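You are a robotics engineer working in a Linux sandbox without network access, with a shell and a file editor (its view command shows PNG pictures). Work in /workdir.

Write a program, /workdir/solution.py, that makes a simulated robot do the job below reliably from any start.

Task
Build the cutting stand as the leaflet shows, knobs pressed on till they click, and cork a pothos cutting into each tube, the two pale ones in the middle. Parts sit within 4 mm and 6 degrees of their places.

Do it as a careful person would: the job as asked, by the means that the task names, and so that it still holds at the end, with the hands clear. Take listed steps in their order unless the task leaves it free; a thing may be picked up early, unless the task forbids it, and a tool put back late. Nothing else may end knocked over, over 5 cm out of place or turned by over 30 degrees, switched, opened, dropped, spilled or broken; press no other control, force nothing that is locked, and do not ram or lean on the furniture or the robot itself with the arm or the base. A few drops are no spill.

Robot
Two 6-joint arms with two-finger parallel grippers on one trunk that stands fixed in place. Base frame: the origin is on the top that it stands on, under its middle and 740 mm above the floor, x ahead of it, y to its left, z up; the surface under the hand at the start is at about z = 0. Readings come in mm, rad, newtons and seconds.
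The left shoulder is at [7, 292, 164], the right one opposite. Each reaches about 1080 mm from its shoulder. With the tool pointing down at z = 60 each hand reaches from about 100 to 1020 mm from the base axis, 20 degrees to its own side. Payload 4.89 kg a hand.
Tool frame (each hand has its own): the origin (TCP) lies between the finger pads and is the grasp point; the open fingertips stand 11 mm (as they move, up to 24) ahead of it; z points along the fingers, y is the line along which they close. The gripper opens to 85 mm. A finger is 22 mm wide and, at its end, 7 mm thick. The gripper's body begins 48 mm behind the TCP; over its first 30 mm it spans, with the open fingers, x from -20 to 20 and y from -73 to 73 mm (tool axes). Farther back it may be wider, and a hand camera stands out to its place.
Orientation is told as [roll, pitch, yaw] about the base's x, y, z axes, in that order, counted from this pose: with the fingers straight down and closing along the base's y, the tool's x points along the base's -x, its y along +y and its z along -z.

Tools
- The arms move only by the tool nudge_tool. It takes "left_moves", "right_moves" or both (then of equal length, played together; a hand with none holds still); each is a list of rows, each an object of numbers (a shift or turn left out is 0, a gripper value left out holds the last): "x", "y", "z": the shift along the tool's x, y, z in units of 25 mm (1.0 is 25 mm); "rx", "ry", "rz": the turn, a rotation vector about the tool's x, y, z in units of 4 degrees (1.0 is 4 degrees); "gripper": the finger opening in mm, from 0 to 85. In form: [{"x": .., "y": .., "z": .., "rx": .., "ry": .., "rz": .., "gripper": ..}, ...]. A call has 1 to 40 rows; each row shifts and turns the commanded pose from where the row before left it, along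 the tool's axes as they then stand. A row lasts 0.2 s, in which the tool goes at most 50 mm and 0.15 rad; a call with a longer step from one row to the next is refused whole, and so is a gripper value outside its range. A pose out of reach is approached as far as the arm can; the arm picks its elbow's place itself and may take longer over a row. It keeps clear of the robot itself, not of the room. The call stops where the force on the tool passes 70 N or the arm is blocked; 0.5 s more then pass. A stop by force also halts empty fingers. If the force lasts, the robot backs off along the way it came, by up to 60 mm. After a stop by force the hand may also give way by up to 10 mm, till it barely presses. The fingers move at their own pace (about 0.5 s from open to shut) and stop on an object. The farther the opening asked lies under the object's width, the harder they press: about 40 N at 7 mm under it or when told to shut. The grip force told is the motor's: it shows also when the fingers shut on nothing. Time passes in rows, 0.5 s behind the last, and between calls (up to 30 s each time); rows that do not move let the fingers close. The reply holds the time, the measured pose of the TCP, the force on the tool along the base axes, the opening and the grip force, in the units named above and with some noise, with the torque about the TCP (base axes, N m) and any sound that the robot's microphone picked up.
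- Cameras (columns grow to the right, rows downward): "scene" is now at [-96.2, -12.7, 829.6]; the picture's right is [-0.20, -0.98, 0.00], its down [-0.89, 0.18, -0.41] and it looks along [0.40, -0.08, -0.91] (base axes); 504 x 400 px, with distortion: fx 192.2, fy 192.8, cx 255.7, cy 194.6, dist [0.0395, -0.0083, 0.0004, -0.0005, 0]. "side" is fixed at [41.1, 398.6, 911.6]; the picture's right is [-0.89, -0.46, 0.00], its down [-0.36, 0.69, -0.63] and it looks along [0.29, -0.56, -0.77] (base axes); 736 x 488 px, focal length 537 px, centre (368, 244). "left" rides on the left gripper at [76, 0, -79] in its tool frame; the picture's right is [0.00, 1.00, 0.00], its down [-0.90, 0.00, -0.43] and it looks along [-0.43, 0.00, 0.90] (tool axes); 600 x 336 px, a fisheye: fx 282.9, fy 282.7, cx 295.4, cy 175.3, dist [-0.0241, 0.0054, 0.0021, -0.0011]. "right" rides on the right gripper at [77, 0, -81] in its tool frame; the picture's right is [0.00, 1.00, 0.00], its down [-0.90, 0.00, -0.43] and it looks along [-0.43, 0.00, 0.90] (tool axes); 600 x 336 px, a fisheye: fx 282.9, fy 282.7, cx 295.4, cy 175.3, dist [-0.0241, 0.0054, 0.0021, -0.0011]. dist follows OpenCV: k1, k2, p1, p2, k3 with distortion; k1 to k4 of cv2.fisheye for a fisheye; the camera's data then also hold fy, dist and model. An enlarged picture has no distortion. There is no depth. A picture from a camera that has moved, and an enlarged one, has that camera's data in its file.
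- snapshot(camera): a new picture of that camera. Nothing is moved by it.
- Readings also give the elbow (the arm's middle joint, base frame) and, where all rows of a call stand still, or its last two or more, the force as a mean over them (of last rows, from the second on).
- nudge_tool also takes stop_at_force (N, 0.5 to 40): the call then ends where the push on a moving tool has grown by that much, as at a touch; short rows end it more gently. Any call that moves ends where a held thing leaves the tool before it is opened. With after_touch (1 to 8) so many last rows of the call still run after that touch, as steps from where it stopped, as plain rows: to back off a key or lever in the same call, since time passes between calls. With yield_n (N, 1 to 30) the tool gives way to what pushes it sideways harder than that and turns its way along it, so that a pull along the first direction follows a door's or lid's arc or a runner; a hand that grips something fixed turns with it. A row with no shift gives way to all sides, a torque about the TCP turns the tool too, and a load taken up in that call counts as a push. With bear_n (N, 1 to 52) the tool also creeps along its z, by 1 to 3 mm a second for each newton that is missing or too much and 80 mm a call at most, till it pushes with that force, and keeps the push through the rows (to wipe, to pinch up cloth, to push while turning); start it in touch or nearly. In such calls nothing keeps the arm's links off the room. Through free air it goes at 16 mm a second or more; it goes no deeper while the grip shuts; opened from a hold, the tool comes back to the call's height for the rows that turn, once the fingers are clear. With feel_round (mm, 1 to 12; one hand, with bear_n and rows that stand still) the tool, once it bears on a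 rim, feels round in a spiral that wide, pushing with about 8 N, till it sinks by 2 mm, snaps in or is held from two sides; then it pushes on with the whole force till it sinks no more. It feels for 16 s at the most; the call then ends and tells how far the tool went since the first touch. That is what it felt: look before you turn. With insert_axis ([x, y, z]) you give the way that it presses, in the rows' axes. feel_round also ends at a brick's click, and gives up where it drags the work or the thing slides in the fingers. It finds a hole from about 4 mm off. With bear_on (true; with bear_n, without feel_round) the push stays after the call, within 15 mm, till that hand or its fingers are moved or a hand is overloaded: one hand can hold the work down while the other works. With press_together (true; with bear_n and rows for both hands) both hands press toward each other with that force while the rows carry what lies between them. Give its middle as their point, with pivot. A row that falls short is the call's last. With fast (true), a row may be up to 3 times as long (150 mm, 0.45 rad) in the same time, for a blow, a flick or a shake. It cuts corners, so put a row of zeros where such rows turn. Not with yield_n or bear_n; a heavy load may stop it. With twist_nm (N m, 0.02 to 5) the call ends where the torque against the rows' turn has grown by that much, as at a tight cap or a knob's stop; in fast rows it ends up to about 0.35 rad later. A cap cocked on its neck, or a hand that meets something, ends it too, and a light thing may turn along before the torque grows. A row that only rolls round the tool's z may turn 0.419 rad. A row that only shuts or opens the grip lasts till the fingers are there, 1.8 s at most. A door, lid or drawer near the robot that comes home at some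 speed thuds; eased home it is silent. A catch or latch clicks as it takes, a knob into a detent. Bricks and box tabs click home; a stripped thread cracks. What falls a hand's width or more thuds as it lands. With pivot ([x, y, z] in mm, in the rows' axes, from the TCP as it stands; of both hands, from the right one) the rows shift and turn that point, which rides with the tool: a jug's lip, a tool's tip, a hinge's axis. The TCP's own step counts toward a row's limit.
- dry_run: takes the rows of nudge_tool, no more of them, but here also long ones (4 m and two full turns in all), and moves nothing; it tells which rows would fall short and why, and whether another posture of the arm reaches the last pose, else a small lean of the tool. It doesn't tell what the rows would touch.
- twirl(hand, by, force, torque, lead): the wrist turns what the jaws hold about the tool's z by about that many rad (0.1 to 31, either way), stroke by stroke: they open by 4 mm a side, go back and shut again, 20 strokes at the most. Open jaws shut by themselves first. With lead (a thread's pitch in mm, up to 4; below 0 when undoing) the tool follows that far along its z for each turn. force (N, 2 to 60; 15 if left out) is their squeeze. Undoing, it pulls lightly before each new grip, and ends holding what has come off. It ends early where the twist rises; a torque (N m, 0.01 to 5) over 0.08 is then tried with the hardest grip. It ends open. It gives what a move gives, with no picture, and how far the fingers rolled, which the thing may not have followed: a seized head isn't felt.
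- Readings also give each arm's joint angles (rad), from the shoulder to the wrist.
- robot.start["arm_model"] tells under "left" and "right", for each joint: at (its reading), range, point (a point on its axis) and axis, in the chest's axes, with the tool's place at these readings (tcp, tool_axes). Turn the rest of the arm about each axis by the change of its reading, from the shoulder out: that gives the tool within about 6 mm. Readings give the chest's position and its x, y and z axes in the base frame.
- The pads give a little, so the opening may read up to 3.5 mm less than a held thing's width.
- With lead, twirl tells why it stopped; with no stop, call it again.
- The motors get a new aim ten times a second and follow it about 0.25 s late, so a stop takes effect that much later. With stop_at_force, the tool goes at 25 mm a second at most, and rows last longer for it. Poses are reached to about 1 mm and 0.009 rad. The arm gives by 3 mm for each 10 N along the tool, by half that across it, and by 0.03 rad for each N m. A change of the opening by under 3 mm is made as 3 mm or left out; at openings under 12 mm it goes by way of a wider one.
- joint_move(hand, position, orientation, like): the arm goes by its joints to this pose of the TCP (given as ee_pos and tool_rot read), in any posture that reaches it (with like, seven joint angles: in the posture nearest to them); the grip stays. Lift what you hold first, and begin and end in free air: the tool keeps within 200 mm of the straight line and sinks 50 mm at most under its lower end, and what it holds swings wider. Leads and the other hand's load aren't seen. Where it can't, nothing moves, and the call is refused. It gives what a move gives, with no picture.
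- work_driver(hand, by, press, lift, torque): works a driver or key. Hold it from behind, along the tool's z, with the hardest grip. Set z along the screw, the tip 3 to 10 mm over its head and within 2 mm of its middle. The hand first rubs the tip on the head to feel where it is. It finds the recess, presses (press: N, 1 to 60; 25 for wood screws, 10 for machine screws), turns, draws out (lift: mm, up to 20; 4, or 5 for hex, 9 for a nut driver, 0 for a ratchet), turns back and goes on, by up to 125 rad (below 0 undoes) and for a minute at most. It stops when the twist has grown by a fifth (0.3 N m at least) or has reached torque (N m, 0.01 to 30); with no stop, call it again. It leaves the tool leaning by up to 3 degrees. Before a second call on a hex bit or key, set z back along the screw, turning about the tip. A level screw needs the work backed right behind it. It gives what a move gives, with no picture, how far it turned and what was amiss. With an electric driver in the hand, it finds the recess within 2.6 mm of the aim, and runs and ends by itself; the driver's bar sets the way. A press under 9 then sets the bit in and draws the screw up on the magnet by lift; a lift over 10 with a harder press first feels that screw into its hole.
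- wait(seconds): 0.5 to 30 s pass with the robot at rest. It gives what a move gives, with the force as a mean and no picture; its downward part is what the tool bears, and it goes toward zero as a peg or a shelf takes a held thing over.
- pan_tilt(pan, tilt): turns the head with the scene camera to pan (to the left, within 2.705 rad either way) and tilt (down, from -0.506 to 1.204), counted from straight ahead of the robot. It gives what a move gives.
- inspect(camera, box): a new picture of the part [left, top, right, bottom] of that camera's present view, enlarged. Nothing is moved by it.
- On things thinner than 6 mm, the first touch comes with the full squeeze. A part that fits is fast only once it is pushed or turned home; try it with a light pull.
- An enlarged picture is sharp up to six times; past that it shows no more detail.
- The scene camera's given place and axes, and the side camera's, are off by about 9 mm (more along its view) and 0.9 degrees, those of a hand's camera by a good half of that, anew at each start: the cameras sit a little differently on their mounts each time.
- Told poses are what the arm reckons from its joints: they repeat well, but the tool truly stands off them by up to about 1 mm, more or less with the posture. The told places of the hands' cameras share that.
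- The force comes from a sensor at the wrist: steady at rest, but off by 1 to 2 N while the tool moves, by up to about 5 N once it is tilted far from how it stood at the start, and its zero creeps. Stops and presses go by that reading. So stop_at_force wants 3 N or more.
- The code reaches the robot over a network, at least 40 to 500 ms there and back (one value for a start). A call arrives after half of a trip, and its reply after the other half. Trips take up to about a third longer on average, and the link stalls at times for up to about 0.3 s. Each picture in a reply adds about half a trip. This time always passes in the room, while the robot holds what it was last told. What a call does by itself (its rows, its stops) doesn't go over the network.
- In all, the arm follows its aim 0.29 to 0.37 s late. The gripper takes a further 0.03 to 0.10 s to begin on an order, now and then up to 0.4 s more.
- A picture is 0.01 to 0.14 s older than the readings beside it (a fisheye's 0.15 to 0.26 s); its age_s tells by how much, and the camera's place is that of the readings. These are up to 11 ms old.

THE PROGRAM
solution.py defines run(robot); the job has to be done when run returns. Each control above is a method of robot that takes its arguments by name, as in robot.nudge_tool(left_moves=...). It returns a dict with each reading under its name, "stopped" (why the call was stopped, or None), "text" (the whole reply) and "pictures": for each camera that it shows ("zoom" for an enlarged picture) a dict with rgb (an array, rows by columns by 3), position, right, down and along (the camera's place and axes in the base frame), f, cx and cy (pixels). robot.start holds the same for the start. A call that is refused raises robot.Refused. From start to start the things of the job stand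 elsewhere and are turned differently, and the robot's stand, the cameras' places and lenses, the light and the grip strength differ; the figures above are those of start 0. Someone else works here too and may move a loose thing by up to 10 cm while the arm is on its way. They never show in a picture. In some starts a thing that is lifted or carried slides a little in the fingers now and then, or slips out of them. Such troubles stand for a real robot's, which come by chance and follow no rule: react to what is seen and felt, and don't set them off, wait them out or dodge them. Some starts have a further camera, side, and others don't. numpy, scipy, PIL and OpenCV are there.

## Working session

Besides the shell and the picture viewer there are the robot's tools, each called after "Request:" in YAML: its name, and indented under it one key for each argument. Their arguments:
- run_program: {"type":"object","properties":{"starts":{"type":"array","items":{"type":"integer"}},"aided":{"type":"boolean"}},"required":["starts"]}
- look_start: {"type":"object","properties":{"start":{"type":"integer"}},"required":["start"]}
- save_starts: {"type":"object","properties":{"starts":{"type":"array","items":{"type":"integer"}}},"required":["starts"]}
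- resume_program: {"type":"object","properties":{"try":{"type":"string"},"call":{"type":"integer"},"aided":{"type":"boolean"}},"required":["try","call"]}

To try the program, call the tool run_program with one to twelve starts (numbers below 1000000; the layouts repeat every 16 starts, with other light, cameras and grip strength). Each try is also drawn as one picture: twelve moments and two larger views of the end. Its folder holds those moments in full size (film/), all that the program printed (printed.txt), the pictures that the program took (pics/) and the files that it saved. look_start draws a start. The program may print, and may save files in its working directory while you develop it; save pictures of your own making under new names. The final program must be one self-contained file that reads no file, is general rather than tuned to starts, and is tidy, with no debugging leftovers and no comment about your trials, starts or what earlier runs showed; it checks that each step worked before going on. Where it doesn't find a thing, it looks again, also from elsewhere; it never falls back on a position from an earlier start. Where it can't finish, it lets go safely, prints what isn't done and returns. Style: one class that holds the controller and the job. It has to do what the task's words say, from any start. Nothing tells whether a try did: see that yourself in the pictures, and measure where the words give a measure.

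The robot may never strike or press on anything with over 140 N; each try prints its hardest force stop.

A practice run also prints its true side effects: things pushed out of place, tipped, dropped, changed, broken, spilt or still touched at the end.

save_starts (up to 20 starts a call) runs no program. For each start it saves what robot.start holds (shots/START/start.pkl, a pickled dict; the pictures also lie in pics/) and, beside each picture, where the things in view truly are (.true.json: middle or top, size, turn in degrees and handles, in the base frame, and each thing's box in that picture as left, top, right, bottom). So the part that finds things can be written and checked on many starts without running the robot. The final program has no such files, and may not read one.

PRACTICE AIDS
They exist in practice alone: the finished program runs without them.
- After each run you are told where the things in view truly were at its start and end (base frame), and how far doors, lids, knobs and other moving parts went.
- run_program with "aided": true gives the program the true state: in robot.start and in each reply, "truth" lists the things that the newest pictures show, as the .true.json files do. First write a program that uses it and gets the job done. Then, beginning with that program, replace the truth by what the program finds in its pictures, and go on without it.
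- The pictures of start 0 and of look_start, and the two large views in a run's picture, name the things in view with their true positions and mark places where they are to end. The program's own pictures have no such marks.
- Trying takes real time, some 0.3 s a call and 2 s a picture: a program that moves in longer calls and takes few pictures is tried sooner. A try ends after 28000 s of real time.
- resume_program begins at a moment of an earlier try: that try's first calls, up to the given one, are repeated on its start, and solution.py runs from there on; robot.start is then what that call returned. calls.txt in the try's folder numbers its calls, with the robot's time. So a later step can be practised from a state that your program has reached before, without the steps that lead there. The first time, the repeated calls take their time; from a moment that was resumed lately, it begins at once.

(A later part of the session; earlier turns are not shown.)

```bash
cd /workdir && cat dev/p2_vision.py
```

```text
# ---------------------------------------------------------------- pictures

ZOOM = [130, 0, 460, 330]

# Colours after white balance: the range of the hue in degrees, and that of the saturation.
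TINTS = {"walnut": (52, 115, 0.11, 0.8), "beech": (41, 57, 0.33, 0.78), "pine": (31, 52, 0.2, 0.66),
         "cork": (33, 56, 0.25, 0.75), "brass": (8, 31, 0.45, 2), "green": (-50, 3, 0.2, 3),
         "skirting": (30, 62, 0.76, 3)}


def told_camera(picture):
    axes = np.column_stack([picture["right"], picture["down"], picture["along"]])
    return pose(picture["position"], Rotation.from_matrix(axes).as_matrix())


def colour_cast(rgb):
    """The colour of the grey top, which fills most of a picture from above."""
    logs = np.log(cv2.blur(rgb.astype(np.float32), (5, 5))[::4, ::4].reshape(-1, 3) + 1)
    logs = logs[logs[:, 1] > np.median(logs[:, 1]) - 0.5]
    logs -= logs[:, [1]]
    middle = np.median(logs, 0)
    for width in (0.1, 0.05, 0.04):
        off = np.linalg.norm(logs - middle, axis=1)
        middle = logs[off <= max(width, off.min())].mean(0)
    return np.exp(middle)


def make_view(picture, eye, hidden=()):
    """A picture with its camera; hidden lists sets of balls (x, y, z, radius) whose outlines are masked out."""
    if eye.cast is None:
        eye.cast = colour_cast(picture["rgb"])
    rgb = cv2.GaussianBlur((picture["rgb"] / eye.cast).astype(np.float32), (0, 0), 0.8)
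    view = SimpleNamespace(rgb=rgb, told=told_camera(picture), eye=eye, f=picture["f"], maps={},
                           centre=np.array([picture["cx"], picture["cy"]]) - 0.5, seen=np.ones(rgb.shape[:2], np.uint8))
    veil(view, [])
    for balls in hidden:
        uv, depth = project(view, balls[:, :3])
        for middle, z, radius in zip(uv, depth, balls[:, 3]):
            if z > 1.5 * radius and np.abs(middle).max() < 5000:
                cv2.circle(view.seen, tuple(middle.astype(int)), int(radius * view.f / z) + 1, 0, -1)
    return view


def camera(view):
    return view.told @ view.eye.fix


def project(view, points):
    C = camera(view)
    local = (np.asarray(points, float) - C[:3, 3]) @ C[:3, :3]
    depth = local[..., 2]
    return local[..., :2] * (view.f / np.maximum(depth, 1))[..., None] + view.centre, depth


def sample(image, uv):
    """The image's values at these pixels; zero outside."""
    flat = uv.reshape(-1, 2).astype(np.float32)
    count = len(flat)
    flat = np.pad(np.clip(flat, -9, 9999), ((0, 1024 - count % 1024), (0, 0))).reshape(-1, 1024, 2)
    values = cv2.remap(image, flat, None, cv2.INTER_LINEAR)
    return values.reshape(-1, *image.shape[2:])[:count].reshape(uv.shape[:-1] + image.shape[2:])


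def veil(view, blocks):
    """Notes how far the view reaches at each pixel before one of these blocks hides what lies behind."""
    rows, columns = np.mgrid[:view.seen.shape[0]:3, :view.seen.shape[1]:3]
    C = camera(view)
    rays = np.dstack([(np.dstack([columns, rows]) - view.centre) / view.f, 1 + 0 * rows]) @ C[:3, :3].T
    view.depth = cv2.erode(hits(C[:3, 3], rays, blocks), np.ones((2, 2), np.uint8))


def sighted(view, points, colour="green"):
    """The pixels of these points, and which of them the view shows; leaves hide what has another colour."""
    uv, depth = project(view, points)
    seen = (sample(view.seen, uv) > 0) & (depth > 20) & (depth < sample(view.depth, uv / 3) + 4)
    return uv, seen if colour in ("green", "stem", "cork") else seen & (sample(tint(view, "stem"), uv) < 0.6)


def ramp(value, low, high):
    return np.clip((value - low) / (high - low), 0, 1)


def glass_maps(view):
    """Glass makes what lies behind it a little greener: a map of where that shows, and one that steps up at its edges."""
    r, g, b = np.moveaxis(cv2.GaussianBlur(view.rgb, (0, 0), 1.2), 2, 0)
    green, yellow = (g - r) / (g + 10), (g - b) / (g + 10)
    green -= np.median(np.append(green[(np.hypot(green, yellow) < 0.04) & (view.seen > 0)], 0))
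    on_grey = ramp(green, 0.015, 0.035) * ramp(-green, -0.14, -0.1) * ramp(-np.abs(yellow - 0.02), -0.1, -0.06)
    on_wood = ramp(-green, 0.04, 0.06) * ramp(green, -0.17, -0.12)
    return {"glass": np.float32(on_grey + 0.4 * on_wood), "glaze": np.float32(0.6 * np.arcsinh(np.minimum(green, 0.07) / 0.04))}


def tint(view, name):
    """How well each pixel has this colour, from 0 to 1."""
    if "hue" not in view.maps:
        r, g, b = np.moveaxis(cv2.GaussianBlur(view.rgb, (0, 0), 0.6), 2, 0)
        light = (r + g + b) / 3
        view.maps["hue"] = np.degrees(np.arctan2(r - g, g - b))
        view.maps["saturation"] = np.hypot(r - g, g - b) / (light + 3)
        grey = np.median(light[(view.maps["saturation"] < 0.08) & (view.seen > 0)].tolist() + [100])
        view.maps["paper"] = (ramp(light / grey, 0.95, 1.5) * ramp(-view.maps["saturation"], -0.2, -0.1)).astype(np.float32)
    if name == "stem" and name not in view.maps:
        view.maps[name] = cv2.dilate(tint(view, "green"), np.ones((3, 3), np.uint8))
    if name in ("glass", "glaze") and name not in view.maps:
        view.maps.update(glass_maps(view))
    if name not in view.maps:
        low, high, least, most = TINTS[name]
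        hue, saturation = view.maps["hue"], view.maps["saturation"]
        view.maps[name] = (ramp(hue, low - 3, low + 3) * ramp(-hue, -high - 3, -high + 3)
                           * ramp(saturation / least, 0.7, 1.3) * ramp(-saturation / most, -1.1, -0.9)).astype(np.float32)
        if name == "brass":
            view.maps[name] = np.maximum(view.maps[name], ramp(view.rgb[..., :2].min(2), 215, 240))
    return view.maps[name]


def tint_at(views, name, points):
    """The mean of a colour's map at these points over the views that see them, and the number of those views."""
    total = count = 0
    for view in views:
        uv, seen = sighted(view, points, name)
        total, count = total + seen * sample(tint(view, name), uv), count + seen.astype(np.float32)
    return total / np.maximum(count, 1), count


# ---------------------------------------------------------------- shapes and their edges

def brick(x, y, z):
    """The corners of a box, from its ranges along the three axes."""
    return np.array(list(itertools.product(x, y, z)), float)


def lathe(*profile, sides=32):
    """The corners of a convex turned body about z, from (z, radius) pairs."""
    a = np.arange(sides) * 2 * np.pi / sides
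    return np.vstack([np.column_stack([r * np.cos(a), r * np.sin(a), z + 0 * a]) for z, r in profile])


def oblong(x, y, length, width, z, hole=False):
    """Points round a level rectangle, each with the direction that leads off the material."""
    marks = []
    for s in (-1, 1):
        marks += [(x + k, y + s * width / 2, z, 0, s, 0) for k in np.linspace(2 - length / 2, length / 2 - 2, int(length / 4) + 4)]
        marks += [(x + s * length / 2, y + k, z, s, 0, 0) for k in np.linspace(2 - width / 2, width / 2 - 2, int(width / 4) + 4)]
    return np.array(marks, float) * (1, 1, 1, *[-1 if hole else 1] * 3)


def bore(x, y, diameter, z):
    """Points round a level round hole, each with the direction that leads off the material."""
    a = np.arange(24) * np.pi / 12
    out = np.column_stack([np.cos(a), np.sin(a), 0 * a])
    return np.hstack([(x, y, z) + out * diameter / 2, -out])


def outline(shape, T, view, spacing=4.0):
    """Points of the shape's outline as this view sees it, and the picture's direction out of the shape at each."""
    hulls, found = [], []
    for solid in shape.solids:
        corners = carry(T, solid)
        uv, depth = project(view, corners)
        if depth.min() < 20:
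            return np.zeros((0, 3)), np.zeros((0, 2))
        order = cv2.convexHull(uv.astype(np.float32), returnPoints=False)[:, 0]
        sides = np.roll(uv[order], -1, 0) - uv[order]
        hulls.append((corners[order], uv[order], np.linalg.norm(sides, axis=1), unit(sides[:, ::-1] * (1, -1))))
    for k, (corners, uv, lengths, normals) in enumerate(hulls):
        ends = np.r_[0, np.cumsum(lengths)]
        marks = np.arange(spacing / 2, ends[-1], spacing)
        side = np.searchsorted(ends, marks) - 1
        share = ((marks - ends[side]) / lengths[side])[:, None]
        points = corners[side] + share * (np.roll(corners, -1, 0) - corners)[side]
        at, keep = project(view, points)[0] + 2 * normals[side], np.ones(len(marks), bool)
        for _, uv2, _, normals2 in hulls[:k] + hulls[k + 1:]:
            keep &= np.einsum("ijk,jk->ij", at[:, None] - uv2, normals2).max(1) > 0.5
        found.append((points[keep], normals[side][keep]))
    return np.vstack([p for p, _ in found]), np.vstack([n for _, n in found])


def face_edges(shape, T, view):
    """Points of the edges of the shape's top face, and the picture's direction off the face at each."""
    points = carry(T, shape.edges[:, :3])
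    along = np.cross(shape.edges[:, 3:], Z) @ T[:3, :3].T
    uv = project(view, points)[0]
    normals = unit(project(view, points + along)[0] - uv)[:, ::-1] * (1, -1)
    out = project(view, points + shape.edges[:, 3:] @ T[:3, :3].T)[0] - uv
    return points, normals * np.sign(np.sum(normals * out, 1))[:, None]


def edge_marks(shape, T, view, reach):
    """Searches the picture across each of the shape's edges, this many mm either way.

    Gives the points, their directions in the picture, where the edge was found and how distinct it is.
    """
    points, normals = face_edges(shape, T, view) if hasattr(shape, "edges") else outline(shape, T, view)
    uv, depth = project(view, points)
    span = int(np.clip(reach * view.f / max(np.median(depth), 20), 2, 40)) if len(points) else 2
    steps = np.arange(-span - 4, span + 5)
    lines = uv[:, None] + steps[:, None] * normals[:, None]
    keep = sample(view.seen, lines[:, ::2]).all(1) & sighted(view, points, shape.tint)[1]
    points, normals, uv, lines = points[keep], normals[keep], uv[keep], lines[keep]
    colours, own = sample(view.rgb, lines), sample(tint(view, shape.tint), lines)
    if hasattr(shape, "edges"):
        change = colours[:, 5:-3] - colours[:, 3:-5]
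        grey = change.mean(2, keepdims=True)
        slope = np.sqrt(grey[..., 0] ** 2 + 6 * np.sum((change - grey) ** 2, 2))
        light = colours.mean(2) + 12
        inner = ramp(light[:, :-8] / np.median(light[:, :3], axis=1, keepdims=True), 0.55, 0.85)
        merit = ramp(slope / light[:, :-8], 0.03, 0.3) * inner * (own[:, :-8] + own[:, 1:-7]) / 2
    else:
        chroma = colours - colours.mean(2, keepdims=True)
        chroma /= colours.mean(2, keepdims=True) + 12
        slope = np.linalg.norm(chroma[:, 5:-3] - chroma[:, 3:-5], axis=2)
        step = (own[:, :-8] + own[:, 1:-7] + own[:, 2:-6] - own[:, 6:-2] - own[:, 7:-1] - own[:, 8:]) / 3
        merit = np.clip(step, 0, 1)
    merit = merit * (0.75 + 0.25 * slope / (slope.max(1, keepdims=True, initial=0) + 1e-6))
    best = np.argmax(merit * np.exp(-0.3 * (steps[4:-4] / span) ** 2), axis=1)
    rows = np.arange(len(best))
    near = np.clip(best[:, None] + np.arange(-2, 3), 0, 2 * span)
    weights = slope[rows[:, None], near] ** 3 + 1e-12
    offset = np.sum(weights * near, 1) / weights.sum(1) - span
    return SimpleNamespace(view=view, local=carry(np.linalg.inv(T), points), normals=normals,
                           found=uv + offset[:, None] * normals, weight=ramp(merit[rows, best], 0.15, 0.6))


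def stem_marks(T, view, reach):
    """Searches the picture across a cutting's stem for its green middle line; gives what edge_marks gives."""
    local = np.outer(np.linspace(-19, -82, 22), Z)
    (uv, seen), depth = sighted(view, carry(T, local)), project(view, carry(T, local[10]))[1]
    normal, scale = unit(uv[-1] - uv[0])[::-1] * (1, -1), view.f / max(depth, 20)
    span, side = int(np.clip((reach + 2) * scale, 3, 60)), int(np.clip(5 * scale, 4, 30))
    steps = np.arange(-span - side, span + side + 1)
    lines = uv[:, None] + steps[:, None] * normal
    keep = seen & sample(view.seen, lines[:, side:-side:2]).all(1) & (np.linalg.norm(uv[-1] - uv[0]) > 15 * scale)
    green = ndimage.gaussian_filter1d(sample(tint(view, "green"), lines[keep]), max(scale, 0.7), axis=1)
    ridge = green[:, side:-side] - np.maximum(green[:, :-2 * side], green[:, 2 * side:])
    best = np.argmax(ridge * np.exp(-0.3 * (steps[side:-side] / span) ** 2), axis=1)
    rows, near = np.arange(len(best))[:, None], best[:, None] + np.arange(2 * side + 1)
    weights = green[rows, near] ** 2 + 1e-9
    offset = np.sum(weights * steps[near], 1) / weights.sum(1)
    return SimpleNamespace(view=view, local=local[keep], normals=np.tile(normal, (len(best), 1)),
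                           found=uv[keep] + offset[:, None] * normal, weight=ramp(ridge[rows[:, 0], best], 0.1, 0.4))


def glass_ridge(T, view, heights, reach):
    """How well a band of a tube's width stands out, at these heights along it and at each mm of shift across it.

    Gives that, and for each height the pixel, the picture's way across in pixels a mm, and whether it is in sight.
    """
    points = carry(T, np.outer(heights, Z))
    (uv, seen), depth = sighted(view, points, "glaze"), project(view, points)[1]
    across = np.outer(view.f / np.maximum(depth, 20), unit(uv[-1] - uv[0])[::-1] * (1, -1))
    lines = uv[:, None] + np.arange(-reach - 17, reach + 18)[:, None] * across[:, None]
    glaze = ndimage.uniform_filter1d(sample(tint(view, "glaze"), lines), 5, axis=1)
    left, inner_left, inner_right, right = (glaze[:, k:k + 2 * reach + 1] for k in (2, 8, 26, 32))
    steps = np.clip([inner_left - left, inner_right - right], -0.7, 0.7)
    seen &= sample(view.seen, lines[:, reach:-reach or None:3]).all(1)
    return steps.min(0) * 0.7 + steps.max(0) * 0.3, uv, across, seen & (abs(T[:3, 2] @ unit(points.mean(0) - view.told[:3, 3])) < 0.93)


def tube_marks(T, view, reach):
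    """Searches the picture across a tube for its middle line; gives what edge_marks gives."""
    heights = np.arange(10, 140, 3)
    ridge, uv, across, seen = glass_ridge(T, view, heights, reach)
    ridge = ndimage.uniform_filter1d(ridge * seen[:, None], 3, axis=0)
    weights = np.exp(20 * (ridge - ridge.max(1, keepdims=True)))
    found = uv + across * (weights @ np.arange(-reach, reach + 1) / weights.sum(1))[:, None]
    return SimpleNamespace(view=view, local=np.outer(heights, Z)[seen], normals=unit(across[seen]), found=found[seen],
                           weight=ramp(ridge.max(1), 0.15, 0.45)[seen])


def mark_errors(marks, T):
    """Each mark's error in pixels, and its change with a twist of the shape and with one of the camera."""
    C, points = camera(marks.view), carry(T, marks.local)
    local = (points - C[:3, 3]) @ C[:3, :3]
    error = np.sum((marks.found - project(marks.view, points)[0]) * marks.normals, 1)
    slant = np.sum(marks.normals * local[:, :2], 1) / local[:, 2]
    change = np.column_stack([marks.normals, -slant]) * (marks.view.f / local[:, [2]])
    world = change @ C[:3, :3].T
    return (error, np.hstack([world, np.cross(points - T[:3, 3], world)]), -np.hstack([change, np.cross(local, change)]))


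def twisted(T, twist):
    return pose(T[:3, 3] + twist[:3], Rotation.from_rotvec(twist[3:]).as_matrix() @ T[:3, :3])


def trust(error, weight):
    """Weights that leave out stray edges."""
    width = max(1.0, 1.8 * np.median(np.abs(error[weight > 0.3]))) if np.any(weight > 0.3) else 1.0
    return weight / (1 + (error / width) ** 2) ** 2


ON_TOP = np.eye(6)[:, [0, 1, 5]]
FREE = np.eye(6)
FIXED = FREE[:, :0]


def twist_between(A, B):
    return np.r_[B[:3, 3] - A[:3, 3], Rotation.from_matrix(B[:3, :3] @ A[:3, :3].T).as_rotvec()]


def fit(shape, T, views, freedom, reaches=(8, 4, 2), line=None, firmness=0.0, anchor=None):
    """Moves the pose, along the twists in the columns of freedom, till the shape's edges lie on the pictures'.

    line finds the marks of a middle line. A spring of this firmness draws the pose to the anchor, or to where it began.
    Gives the pose and the share of the edges in sight that agree with it; -1 if hardly any is in sight.
    """
    anchor = T if anchor is None else anchor
    spring, damping = (freedom.T * np.repeat(weights, 3) for weights in ((firmness, 50 ** 2 * firmness), (0.05, 30)))
    for reach in reaches:
        marks = [edge_marks(shape, T, view, reach) for view in views if shape]
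        marks += [line(T, view, reach) for view in views if line]
        weight = np.concatenate([m.weight for m in marks] + [np.zeros(0)])
        if np.sum(weight) < 6:
            return T, 0.0 if len(weight) > 12 else -1.0
        for _ in range(4):
            error, change, _ = map(np.concatenate, zip(*(mark_errors(m, T) for m in marks)))
            change = change @ freedom
            weighted = change.T * trust(error, weight)
            pull = weighted @ error - spring @ twist_between(anchor, T)
            T = twisted(T, freedom @ np.linalg.solve(weighted @ change + (spring + damping) @ freedom, pull))
    pixel = np.concatenate([project(m.view, carry(T, m.local))[1] / m.view.f for m in marks])
    return T, float(np.mean((weight > 0.3) & (np.abs(error) < 1.2 + 0.5 / pixel)))


def calibrate(eye, views, things, reaches=(10, 6, 4, 2.5, 2)):
    """Finds how the camera truly sits on its mount, from flat (shape, pose) things seen in several of its views.

    Gives the things' poses.
    """
    poses, size = [T for _, T in things], 6 + 3 * len(things)
    belief = np.diag([1 / 4 ** 2] * 2 + [1 / 9 ** 2] + [1 / 0.008 ** 2] * 3 + [1e-3] * (size - 6)) * 10
    for reach in reaches:
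        marks = [(k, edge_marks(shape, poses[k], view, reach)) for k, (shape, _) in enumerate(things) for view in views]
        weight = np.concatenate([m.weight for _, m in marks])
        for _ in range(4):
            errors, changes = [], []
            for k, m in marks:
                error, of_thing, of_camera = mark_errors(m, poses[k])
                change = np.zeros((len(error), size))
                change[:, :6], change[:, 6 + 3 * k:9 + 3 * k] = of_camera, of_thing @ ON_TOP
                errors.append(error)
                changes.append(change)
            error, change = np.concatenate(errors), np.vstack(changes)
            weighted = change.T * trust(error, weight)
            now = np.r_[eye.fix[:3, 3], Rotation.from_matrix(eye.fix[:3, :3]).as_rotvec(), np.zeros(size - 6)]
            step = np.linalg.solve(weighted @ change + belief, weighted @ error - belief @ now)
            eye.fix = eye.fix @ twisted(np.eye(4), step[:6])
            poses = [twisted(T, ON_TOP @ step[6 + 3 * k:9 + 3 * k]) for k, T in enumerate(poses)]
    return poses
```

```bash
cd /workdir && for r in runs/03[1-4]_*; do n=$(grep -c "hardest press" $r/log.txt); echo $r $n; done; grep -n -m3 "hardest press" runs/034_start30/log.txt | cut -c1-400
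```

```text
runs/031_start0 0
runs/031_start1 59
runs/031_start2 0
runs/032_start0 0
runs/032_start1 0
runs/032_start15 0
runs/033_start1 0
runs/033_start12 0
runs/033_start3 0
runs/033_start8 0
runs/034_start12 35
runs/034_start20 0
runs/034_start29 0
runs/034_start30 147
1:   #2 r 16 {} [256.4, -268.9, 420.1] F [-0.1, 1.1, 0.0] w 85.2 0.1 the right forearm leant on something, up to 34 N / hardest press of base, trunk or arm so far: 32 N / stops so far: 1 / stopped in row 15 (right hand): the arm was blocked; the commanded pose is now the measured one
2:   #3 r 10 {} [257.0, -270.1, 418.9] F [0.0, 0.8, 0.1] w 85.2 0.0 the right forearm leant on something, up to 66 N / hardest press of base, trunk or arm so far: 62 N / stops so far: 2 / stopped in row 3 (right hand): the arm was blocked (forearm on something outside); the commanded pose is now the measured one
27:   #57 l 1 {} [173.2, -11.4, 115.1] F [0.6, -0.5, 1.3] w 49.3 0.1 hardest press of base, trunk or arm so far: 62 N / stops so far: 2
```

```bash
cd /workdir && grep -n -E "leant|blocked|struck|rammed" runs/034_start30/log.txt runs/034_start12/log.txt runs/031_start1/log.txt | cut -c1-360; echo; ls runs/034_start30 runs/034_start30/film | head -40; cat dev/p9_dev.py; cat dev/script.py
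```

```text
runs/034_start30/log.txt:1:   #2 r 16 {} [256.4, -268.9, 420.1] F [-0.1, 1.1, 0.0] w 85.2 0.1 the right forearm leant on something, up to 34 N / hardest press of base, trunk or arm so far: 32 N / stops so far: 1 / stopped in row 15 (right hand): the arm was blocked; the commanded pose is now the measured one
runs/034_start30/log.txt:2:   #3 r 10 {} [257.0, -270.1, 418.9] F [0.0, 0.8, 0.1] w 85.2 0.0 the right forearm leant on something, up to 66 N / hardest press of base, trunk or arm so far: 62 N / stops so far: 2 / stopped in row 3 (right hand): the arm was blocked (forearm on something outside); the commanded pose is now the measured one
runs/034_start30/log.txt:225:   #288 l 14 {} [441.9, 229.9, 377.2] F [0.5, -1.3, 0.2] w 85.2 0.1 the left wrist leant on something, up to 24 N / hardest press of base, trunk or arm so far: 62 N / stops so far: 3 / stopped in row 12 (left hand): the arm was blocked; the commanded pose is now the measured one
runs/034_start30/log.txt:226:   #289 l 11 {} [441.8, 228.4, 376.7] F [1.7, -1.4, 0.3] w 85.2 0.1 the left wrist leant on something, up to 39 N / hardest press of base, trunk or arm so far: 62 N / stops so far: 4 / stopped in row 3 (left hand): the arm was blocked (hand on something outside); the commanded pose is now the measured one
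runs/034_start30/log.txt:227:   #290 l 16 {} [441.8, 226.6, 377.0] F [1.1, -1.3, 0.4] w 85.2 0.0 the left wrist leant on something, up to 18 N / hardest press of base, trunk or arm so far: 62 N / stops so far: 5 / stopped in row 3 (left hand): the arm was blocked; the commanded pose is now the measured one
runs/034_start30/log.txt:228:   #291 l 9 {} [440.5, 223.3, 375.9] F [1.1, -1.2, 0.1] w 85.2 0.1 the left wrist leant on something, up to 70 N / hardest press of base, trunk or arm so far: 62 N / stops so far: 6 / stopped in row 3 (left hand): the arm was blocked; the commanded pose is now the measured one
runs/034_start30/log.txt:367:   #502 l 20 {} [427.0, 201.1, 382.1] F [0.8, -1.1, 0.5] w 84.9 0.1 the left wrist leant on something, up to 89 N / hardest press of base, trunk or arm so far: 62 N / stops so far: 7 / stopped in row 12 (left hand): the arm was blocked (hand on something outside); the commanded pose is now the measured one
runs/034_start30/log.txt:368:   #503 l 39 {} [425.2, 197.4, 380.4] F [0.8, -0.9, 1.4] w 84.9 0.1 the left wrist leant on something, up to 32 N / hardest press of base, trunk or arm so far: 62 N / stops so far: 8 / stopped in row 4 (left hand): the arm was blocked; the commanded pose is now the measured one
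runs/034_start30/log.txt:369:   #504 l 7 {} [425.1, 195.0, 377.1] F [1.3, -0.7, 1.7] w 84.9 0.1 the left wrist leant on something, up to 29 N / hardest press of base, trunk or arm so far: 62 N / stops so far: 9 / stopped in row 2 (left hand): the arm was blocked; the commanded pose is now the measured one
runs/034_start12/log.txt:268:   #359 r 18 {} [548.0, -341.1, 148.5] F [-0.2, 0.1, -0.1] w 85.2 0.0 the right upper arm leant on something, up to 88 N / hardest press of base, trunk or arm so far: 82 N / stops so far: 1 / stopped in row 17 (right hand): the arm was blocked (upper arm on something outside); the commanded pose is now the measured one
runs/031_start1/log.txt:22:   #59 r 18 {} [307.1, -378.4, 132.5] F [1.3, 3.1, 0.0] w 85.1 0.1 the right upper arm leant on something, up to 82 N / hardest press of base, trunk or arm so far: 77 N / stops so far: 1 / stopped in row 18 (right hand): the arm was blocked (upper arm on something outside); the commanded pose is now the measured one

runs/034_start30:
calls.txt
ck_clear.pkl
ck_s0.pkl
ck_s1.pkl
ck_s10.pkl
ck_s11.pkl
ck_s12.pkl
ck_s2.pkl
ck_s3.pkl
ck_s4.pkl
ck_s5.pkl
ck_s6.pkl
ck_s7.pkl
ck_s8.pkl
ck_s9.pkl
ck_stock.pkl
film
film.png
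log.txt
pics
printed.txt
replies.pkl
solution.py
views_survey.pkl

runs/034_start30/film:
00_0s.png
01_39s.png
02_76s.png
03_144s.png
04_208s.png
05_296s.png
06_368s.png
07_513s.png
08_715s.png
09_960s.png
10_1071s.png
11_1225s.png


# ---------------------------------------------------------------- DEV ONLY
import pickle, sys, time, os, json, traceback
LOG = None
def log(*a):
    LOG.write(' '.join(map(str, a)) + '\n'); LOG.flush()
def fmt(T):
    if T is None: return 'None'
    return '(%.1f %.1f %.1f|z %.2f %.2f %.2f|yaw %.1f)' % (*T[:3, 3], *T[:3, 2], yaw_of(T))
class Rec:
    chaos = None
    def __init__(s, robot, n0):
        s.r, s.n, s.start, s.Refused, s.out = robot, n0, robot.start, robot.Refused, open('replies.pkl', 'wb')
    def __getattr__(s, name):
        def call(**k):
            if name == 'nudge_tool' and s.chaos: s.chaos(k)
            rep = getattr(s.r, name)(**k); s.n += 1
            pickle.dump((s.n, name, k, rep), s.out); s.out.flush()
            if name == 'nudge_tool':
                h = 'left' if 'left_moves' in k else 'right'
                o = {a: b for a, b in k.items() if 'moves' not in a}
                if o or rep['stopped'] or 'sound' in rep['text'] or 'click' in rep['text'] or 'gripper' in k[h + '_moves'][0] and len(k[h + '_moves']) == 1:
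                    extra = [l for l in rep['text'].split('\n') if not l.startswith(('left_', 'right_', 'time_s', 'chest', 'head pan')) and 'joints allow' not in l]
                    log(f'   #{s.n}', h[0], len(k[h + '_moves']), o, rep[h + '_ee_pos'], 'F', rep[h + '_wrist_force'], 'w', rep[h + '_grip_width'], rep[h + '_finger_force'], ' / '.join(extra).replace("the force on the tool changed by as much as was asked; the commanded pose now lies on the row's line, as far along as the tool got", 'FORCE')[:330])
            return rep
        return call
def save_views(views, tag):
    pickle.dump([SimpleNamespace(**{**v.__dict__, 'rgb': v.rgb.astype('f2'), 'maps': {}}) for v in views], open(f'views_{tag}.pkl', 'wb'))
def load_views(path):
    V = pickle.load(open(path, 'rb'))
    for v in V: v.rgb = v.rgb.astype('f4')
    return V
def listing(job):
    for t in job.things:
        if t.sort != 'tube': log('  *', t.name, t.shade or '', fmt(t.T), t.on.name if t.on else '')
def checkpoint(job, tag):
    pickle.dump((job.robot.n, {k: (next(v) if k == 'numbers' else v) for k, v in job.__dict__.items() if k != 'robot' and not callable(v)}), open(f'ck_{tag}.pkl', 'wb'))
    log('CHECKPOINT', tag, 'call', job.robot.n, 't', job.state['time_s'])
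def restore(path, robot):
    n, d = pickle.load(open(path, 'rb'))
    job = CuttingStand.__new__(CuttingStand); job.__dict__.update(d); job.robot = robot(n)
    job.__dict__.setdefault('lost', []); job.__dict__.setdefault('holder_shift', np.zeros(3))
    job.last_seen = {k: v if isinstance(v := job.last_seen.get(k, []), list) else [v] for k in KINDS}
    job.numbers = itertools.count(job.numbers)
    for t in job.things: t.kind = KINDS[t.sort]
    return job
def run(robot):
    global LOG
    LOG = open('log.txt', 'w'); t0 = time.time()
    env = dict(globals()); env['robot'] = robot
    try:
        exec(compile(open('/workdir/dev/script.py').read(), 'script', 'exec'), env)
    except Exception:
        log(traceback.format_exc()); print(traceback.format_exc()[-900:])
    log('real', round(time.time() - t0))
def chaos(job, todo):
    # todo: {sort: [fraction of the travel at which the fingers open for a moment, or None, ...]}
    def hook(k):
        h = 'left' if 'left_moves' in k else 'right'; rows = k[h + '_moves']
        held = [t for t in job.things if t.T is None]
        if len(k) == 1 and len(rows) > 7 and len(job.load[h]) and held and todo.get(held[0].sort):
            f = todo[held[0].sort].pop(0)
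            if f is not None:
                i = int(f * (len(rows) - 5)); log('  CHAOS', held[0].name, i, len(rows))
                rows[i]['gripper'] = job.width(h) + 12; rows[i + 4]['gripper'] = job.opening[h]
    job.robot.chaos = hook
def go_on(job, done):
    # runs work() from a checkpoint after so many steps
    job.take_stock = lambda: None
    if done >= 0: job.clear_parts = lambda: None
    left = [max(done, 0)]; install = job.install
    def skip(*step):
        left[0] -= 1
        return left[0] >= 0 or install(*step)
    job.install = skip
    job.work()
CuttingStand(Rec(robot,0)).work()
```

```bash
cd /workdir && cat dev/p1_geom.py
```

```text
"""Builds the cutting stand of the leaflet and corks a pothos cutting into each tube.

Lengths are in mm, angles in rad unless a name says degrees. A pose is a 4 x 4 matrix in the base frame.
"""
import itertools
from types import SimpleNamespace

import cv2
import numpy as np
from scipy import ndimage
from scipy.spatial.transform import Rotation

X, Y, Z = np.eye(3)
HANDS = ("left", "right")
FINGERS_DOWN = np.diag([-1.0, 1.0, -1.0])


# ---------------------------------------------------------------- poses

def unit(v):
    return v / (np.linalg.norm(v, axis=-1, keepdims=True) + 1e-12)


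def turn(axis, degrees):
    return Rotation.from_rotvec(unit(np.asarray(axis, float)) * np.radians(degrees)).as_matrix()


def pose(place=(0, 0, 0), axes=None):
    T = np.eye(4)
    T[:3, 3] = place
    if axes is not None:
        T[:3, :3] = axes
    return T


def flat_pose(x, y, z, degrees):
    return pose((x, y, z), turn(Z, degrees))


def yaw_of(T):
    return np.degrees(np.arctan2(T[1, 0], T[0, 0]))


def carry(T, points):
    """Points given in the frame T, told in T's parent frame."""
    return np.asarray(points, float) @ T[:3, :3].T + T[:3, 3]


def shifted(T, by):
    T = T.copy()
    T[..., :3, 3] += by
    return T


def axes_along(z, x_hint=X):
    """Right-handed axes with the given z, and x as near the hint as can be."""
    z = unit(np.asarray(z, float))
    y = np.cross(z, x_hint)
    y = unit(y if np.linalg.norm(y) > 1e-3 else np.cross(z, np.roll(x_hint, 1) + 0.1))
    return np.column_stack([np.cross(y, z), y, z])


def level_ways(T, step):
    """Level directions, this many degrees apart, from the one that T's z leans to."""
    return [turn(Z, degrees) @ unit(T[:3, 2] * (1, 1, 0) + 1e-3 * X) for degrees in range(0, 360, step)]


def angle_between(a, b):
    return np.degrees(np.arccos(np.clip(np.sum(unit(a) * unit(b), axis=-1), -1, 1)))


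def apart(A, B):
    """Distance (mm) and turn (degrees) between two poses."""
    return (np.linalg.norm(A[:3, 3] - B[:3, 3]),
            np.degrees(Rotation.from_matrix(A[:3, :3].T @ B[:3, :3]).magnitude()))


def between(A, B, shares):
    """Poses at these shares of the straight way from A to B."""
    shares = np.asarray(shares, float)[:, None]
    spin = Rotation.from_matrix(A[:3, :3].T @ B[:3, :3]).as_rotvec()
    T = np.tile(np.eye(4), (len(shares), 1, 1))
    T[:, :3, :3] = A[:3, :3] @ Rotation.from_rotvec(shares * spin).as_matrix()
    T[:, :3, 3] = A[:3, 3] + shares * (B[:3, 3] - A[:3, 3])
    return T


def track(T, shifts):
    """Poses along the straight ways from T through these shifts of it."""
    path = np.vstack([np.linspace(a, b, 7) for a, b in zip([0 * X, *shifts], shifts)])
    return shifted(np.tile(T, (len(path), 1, 1)), path)


def pushed(T, point, pivot, shift):
    """The poses of a thing that is pushed at the point by this shift; it swings round a pivot that drags on the top."""
    lever = (point - pivot) * (1, 1, 0) if pivot is not None else 1e6 * X
    swing = np.degrees(np.arcsin(np.clip(np.cross(lever, shift)[2] / (lever @ lever + 900), -0.8, 0.8)))
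    return np.stack([pose(point + k * shift, turn(Z, k * swing)) @ pose(-point) @ T for k in np.linspace(0, 1, 5)])


def in_rows(poses):
    """The poses after the first, with more put in where a step is too long for one row."""
    counts = [int(np.max(np.divide(apart(A, B), (49, 8.4)))) + 1 for A, B in zip(poses, poses[1:])]
    return np.concatenate([between(A, B, np.arange(1, n + 1) / n) for A, B, n in zip(poses, poses[1:], counts)])


def row_between(A, B):
    """The row of nudge_tool that takes the tool from pose A to pose B."""
    shift = A[:3, :3].T @ (B[:3, 3] - A[:3, 3]) / 25
    spin = np.degrees(Rotation.from_matrix(A[:3, :3].T @ B[:3, :3]).as_rotvec()) / 4
    return dict(zip(("x", "y", "z", "rx", "ry", "rz"), map(float, (*shift, *spin))))


# ---------------------------------------------------------------- the arm and what it may hit

def other(hand):
    return HANDS[hand == "left"]


def nearer_hand(place):
    return "left" if place[1] > 0 else "right"


def make_arm(hand, start):
    model = start["arm_model"][hand]
    point, axis = np.array(model["point"]), np.array(model["axis"])
    across = axis[1]
    upper = point[3] - point[0] - across * ((point[3] - point[0]) @ across)
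    wrist = abs((point[6] - point[5]) @ axis[5])
    return SimpleNamespace(
        sign=1 if hand == "right" else -1, base=point[0] + start["chest position"],
        limits=np.array(model["range"])[[0, 1, 3, 4, 5, 6]], upper=np.linalg.norm(upper),
        fore=np.linalg.norm(point[4] - point[3]), side=abs((point[5] - point[0]) @ across), wrist=wrist,
        tool=abs((model["tcp"] - point[5]) @ axis[6]))


def joints_for(arm, T):
    """Joint angles for tool poses (n, 4, 4), elbow up, and which of them are well within the arm's range."""
    x, z = T[:, :3, 0], T[:, :3, 2]
    wrist = T[:, :3, 3] - arm.tool * z - arm.base
    out2 = wrist[:, 0] ** 2 + wrist[:, 1] ** 2 - arm.side ** 2
    out = np.sqrt(np.maximum(out2, 1))
    swing = np.arctan2(wrist[:, 1], wrist[:, 0]) - np.arctan2(arm.sign * arm.side, out)
    swing = (swing + np.pi) % (2 * np.pi) - np.pi
    ahead = np.column_stack([np.cos(swing), np.sin(swing), 0 * swing])
    across = np.cross(Z, ahead)
    bend = np.arccos(np.clip(arm.sign * np.sum(across * z, 1), -1, 1))
    pitch = np.arctan2(-np.sum(z * ahead, 1), -z[:, 2])
    link = ahead * np.cos(pitch)[:, None] - Z * np.sin(pitch)[:, None]
    r, h = out - arm.wrist * np.cos(pitch), wrist[:, 2] + arm.wrist * np.sin(pitch)
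    cosine = (r * r + h * h - arm.upper ** 2 - arm.fore ** 2) / (2 * arm.upper * arm.fore)
    elbow = np.arccos(np.clip(cosine, -1, 1))
    lift = np.arctan2(r, h) - np.arctan2(arm.fore * np.sin(elbow), arm.upper + arm.fore * np.cos(elbow))
    low = arm.limits[3, 0] - 0.15
    nod = (lift + elbow - pitch - low) % (2 * np.pi) + low
    roll = arm.sign * np.arctan2(-np.sum(x * np.cross(z, link), 1), -np.sum(x * link, 1))
    Q = np.column_stack([arm.sign * swing, lift, elbow, nod, bend, roll])
    inside = np.all((Q > arm.limits[:, 0] + 0.08) & (Q < arm.limits[:, 1] - 0.08), axis=1)
    return Q, inside & (out2 > 70 ** 2) & (elbow > 0.3) & (np.sin(bend) > 0.35)


def arm_at(arm, Q):
    """Tool poses and the places of the arm's joints for joint angles (n, 6)."""
    swing, lift, elbow, nod, bend, roll = (Q[:, [k]] for k in range(6))
    ahead = np.hstack([np.cos(swing), arm.sign * np.sin(swing), 0 * swing])
    side = arm.sign * np.cross(Z, ahead)
    knee = arm.base + arm.upper * (ahead * np.sin(lift) + Z * np.cos(lift))
    fore = knee + arm.fore * (ahead * np.sin(lift + elbow) + Z * np.cos(lift + elbow))
    pitch = lift + elbow - nod
    link = ahead * np.cos(pitch) - Z * np.sin(pitch)
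    z = side * np.cos(bend) - (ahead * np.sin(pitch) + Z * np.cos(pitch)) * np.sin(bend)
    x = -link * np.cos(roll) - arm.sign * np.cross(z, link) * np.sin(roll)
    wrist = fore + arm.side * side + arm.wrist * link
    T = np.tile(np.eye(4), (len(Q), 1, 1))
    T[:, :3] = np.stack([x, np.cross(z, x), z, wrist + arm.tool * z], axis=2)
    return T, SimpleNamespace(side=side, knee=knee, fore=fore, link=link, wrist=wrist, z=z)


def arm_rods(arm, joints):
    """The arm up to the gripper as (from, to, radius, number of balls)."""
    j, base = joints, arm.base + 0 * joints.side
    return [(base + 70 * j.side, base + 155 * j.side, 62, 3),
            (base + 138 * j.side, j.knee + 138 * j.side, 50, 9),
            (j.knee + 150 * j.side, j.knee + 10 * j.side, 62, 4),
            (j.knee + 7 * j.side, j.fore + 7 * j.side, 43, 10),
            (j.fore - 15 * j.side, j.fore + arm.side * j.side, 44, 5),
            (j.wrist - (arm.wrist + 18) * j.link, j.wrist, 43, 4),
            (j.wrist - 18 * j.z, j.wrist + 75 * j.z, 42, 4)]


def arm_balls(rods):
    """The rods of arm_rods as the centres (n, m, 3) and radii of balls."""
    balls = [(a + k * (b - a), radius) for a, b, radius, count in rods for k in np.linspace(0, 1, count)]
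    return np.stack([centre for centre, _ in balls], 1), np.array([radius for _, radius in balls], float)


def keel_balls(arm, joints):
    """The underside of the shoulder's housing, which sweeps low over the top, as arm_balls gives them."""
    side = joints.side
    downs = [49 * (np.sin(a) * np.cross(Z, side) - np.cos(a) * Z) for a in (-0.6, 0, 0.6)]
    return arm_balls([(arm.base + down + 120 * side, arm.base + down + 197 * side, 23, 4) for down in downs])


def fingertip(opening):
    """How far the fingertips stand ahead of the TCP at this opening."""
    return 24.3 - 57.15 + np.sqrt(57.15 ** 2 - (opening / 2 - 6.2) ** 2)


def pad_balls(opening):
    """The finger ends as balls (x, y, z, radius) in the tool frame."""
    tip, half, balls = fingertip(opening), opening / 2, []
    for s in (-1, 1):
        balls += [(x, s * (half + y), tip - 1.2, 1.2) for x in (-9.8, 9.8) for y in (1.2, 5.8)]
        balls += [(x, s * (half + 3.5), tip - 3.5, 3.5) for x in (-7.5, -2.5, 2.5, 7.5)]
        balls += [(x, s * (half + 7), tip - z, 7) for x in (-4.5, 4.5) for z in (12, 21, 30)]
    return np.array(balls)


def hand_balls(opening):
    """The gripper behind the finger ends, with its camera, as balls in the tool frame."""
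    tip, half = fingertip(opening), opening / 2
    balls = [(0, 0, -118, 40), (0, 0, -145, 40), (-44, 0, -94, 20), (-44, 0, -114, 20), (80, 0, -100, 23),
             (52, 0, -117, 13), (0, 0, -67, 22)]
    for s in (-1, 1):
        knuckle = np.array([0, s * (half + 24), tip - 49])
        outer = np.array([0, s * (59 + 0.11 * opening), -72 - 0.18 * opening])
        balls += [(*(knuckle + k * (outer - knuckle)), 9) for k in (0, 0.33, 0.67, 1)]
        balls += [(x, s * (half + 8), tip - 42, 9) for x in (-7, 7)]
        balls += [(x, s * (half / 2 + 11), tip / 2 - 55, 9) for x in (-11, 11)]
        balls += [(0, s * 20, -70, 23), (0, s * 26, -90, 23)]
    return np.array(balls, float) + (0, 0, 0, 1.5)


def placed_balls(T, balls):
    return balls[:, :3] @ T[:, :3, :3].transpose(0, 2, 1) + T[:, None, :3, 3]


def lowest(T, balls):
    return (placed_balls(T, balls)[..., 2] - balls[:, 3]).min(1)


def block(T, half, rounding=0.0):
    """An obstacle: a box about the pose T, grown by a radius."""
    return T, np.asarray(half, float), rounding


def rod(a, b, radius):
    a, b = np.asarray(a, float), np.asarray(b, float)
    return block(pose((a + b) / 2, axes_along(b - a + 1e-6)), (0, 0, np.linalg.norm(b - a) / 2), radius)


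def ball_blocks(T, balls, spare):
    return [block(T @ pose(ball[:3]), 0 * X, ball[3] + spare) for ball in balls]


def gap(centres, radii, blocks):
    """The least distance between each set of balls (n, m, 3) and the blocks."""
    least = np.full(len(centres), 1e3)
    if not centres.size:
        return least
    middle = centres.mean(1)
    spread = (np.linalg.norm(centres - middle[:, None], axis=2) + radii).max(1)
    for T, half, rounding in blocks:
        rough = np.linalg.norm(np.maximum(np.abs((middle - T[:3, 3]) @ T[:3, :3]) - half, 0), axis=1)
        near = np.flatnonzero(rough - spread - rounding < 60)
        if len(near):
            q = np.abs((centres[near] - T[:3, 3]) @ T[:3, :3]) - half
            d = np.linalg.norm(np.maximum(q, 0), axis=2) + np.minimum(q.max(2), 0) - rounding - radii
            least[near] = np.minimum(least[near], d.min(1))
    return least


def hits(origin, rays, blocks):
    """How many ray lengths from the origin each ray first meets a block."""
    nearest = np.full(rays.shape[:-1], 5000, np.float32)
    for T, half, rounding in blocks:
        start, way = (origin - T[:3, 3]) @ T[:3, :3], rays @ T[:3, :3] + 1e-9
        a, b = (-half - 0.85 * rounding - start) / way, (half + 0.85 * rounding - start) / way
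        enter, leave = np.minimum(a, b).max(-1), np.maximum(a, b).min(-1)
        np.minimum(nearest, np.where((enter < leave) & (enter > 0), enter, 5000), out=nearest, casting="unsafe")
    return nearest


def rod_gap(centres, radii, a, b, radius):
    """The least distance between each set of balls and its own rod from a to b."""
    along = (b - a)[:, None]
    share = np.clip(np.sum((centres - a[:, None]) * along, 2) / np.sum(along * along, 2), 0, 1)
    return (np.linalg.norm(centres - a[:, None] - share[..., None] * along, axis=2) - radii - radius).min(1)


def trunk_blocks(arms):
    """The head's mast and the feet of the arms."""
    blocks = [rod((0, 0, 0), (0, 0, 30), 50), block(pose((-18, 0, 78)), (92, 28, 22), 4),
              rod((0, 0, 90), (-155, 0, 760), 26), rod((-130, 0, 830), (-130, 0, 880), 80)]
    for arm in arms:
        blocks += [rod(arm.base * (1, 1, 0), arm.base + 10 * Z, 62), rod(arm.base * (1, 1, 0) - 30 * Z, arm.base * (1, 1, 0), 78)]
    return blocks


def wall_blocks(back, right):
    return [block(pose((back + 497, 0, 0)), (500, 3000, 3000)), block(pose((0, right - 497, 0)), (3000, 500, 3000))]


def joint_span(a, b):
    """How far sets of joint angles are apart, in steps that move the hand by some 15 mm."""
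    return np.linalg.norm((np.asarray(b) - a) * (55, 55, 40, 25, 22, 14), axis=-1)


def connect(first, last, free_part, waypoint, tries):
    """A way between two sets of joint angles: a tree of corners grows from each, till the two meet; else None.

    free_part(a, b) gives the straight way from a to b as far as it is free; waypoint tells where to grow to.
    """
    def open_between(a, b):
        way = free_part(a, b)
        return len(way) > 0 and np.allclose(way[-1], b)

    def nearest(tree, target):
        return [tree[k] for k in np.argsort(joint_span([branch[-1] for branch in tree], target))]

    def shortened(corners):
        corners = [q for a, b in zip(corners, corners[1:]) for q in np.linspace(a, b, 3)[:-1]] + corners[-1:]
        kept = corners[:1]
        while len(corners) > 1:
            corners = corners[next((k for k in range(len(corners) - 1, 1, -1) if open_between(corners[0], corners[k])), 1):]
            kept.append(corners[0])
        return kept

    trees, corners = ([[first]], [[last]]), [first, last] if open_between(first, last) else None
    for turns, side in itertools.product(range(tries), (0, 1)):
        if corners:
            break
        target = waypoint(turns, trees[side][(turns > 2) * turns * 7919 % len(trees[side])][-1])
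        branch = nearest(trees[side], target)[0]
        way = free_part(branch[-1], target)
        if len(way) > 3:
            branch = [*branch, way[-1 if np.allclose(way[-1], target) else -3]]
            trees[side].append(branch)
            met = next((b for b in nearest(trees[1 - side], branch[-1])[:2] if open_between(branch[-1], b[-1])), None)
            corners = met and shortened(shortened(branch + met[::-1])[::-1])[::2 * side - 1]
    return corners and np.vstack([np.linspace(a, b, int(joint_span(a, b)) + 2) for a, b in zip(corners, corners[1:])])
```

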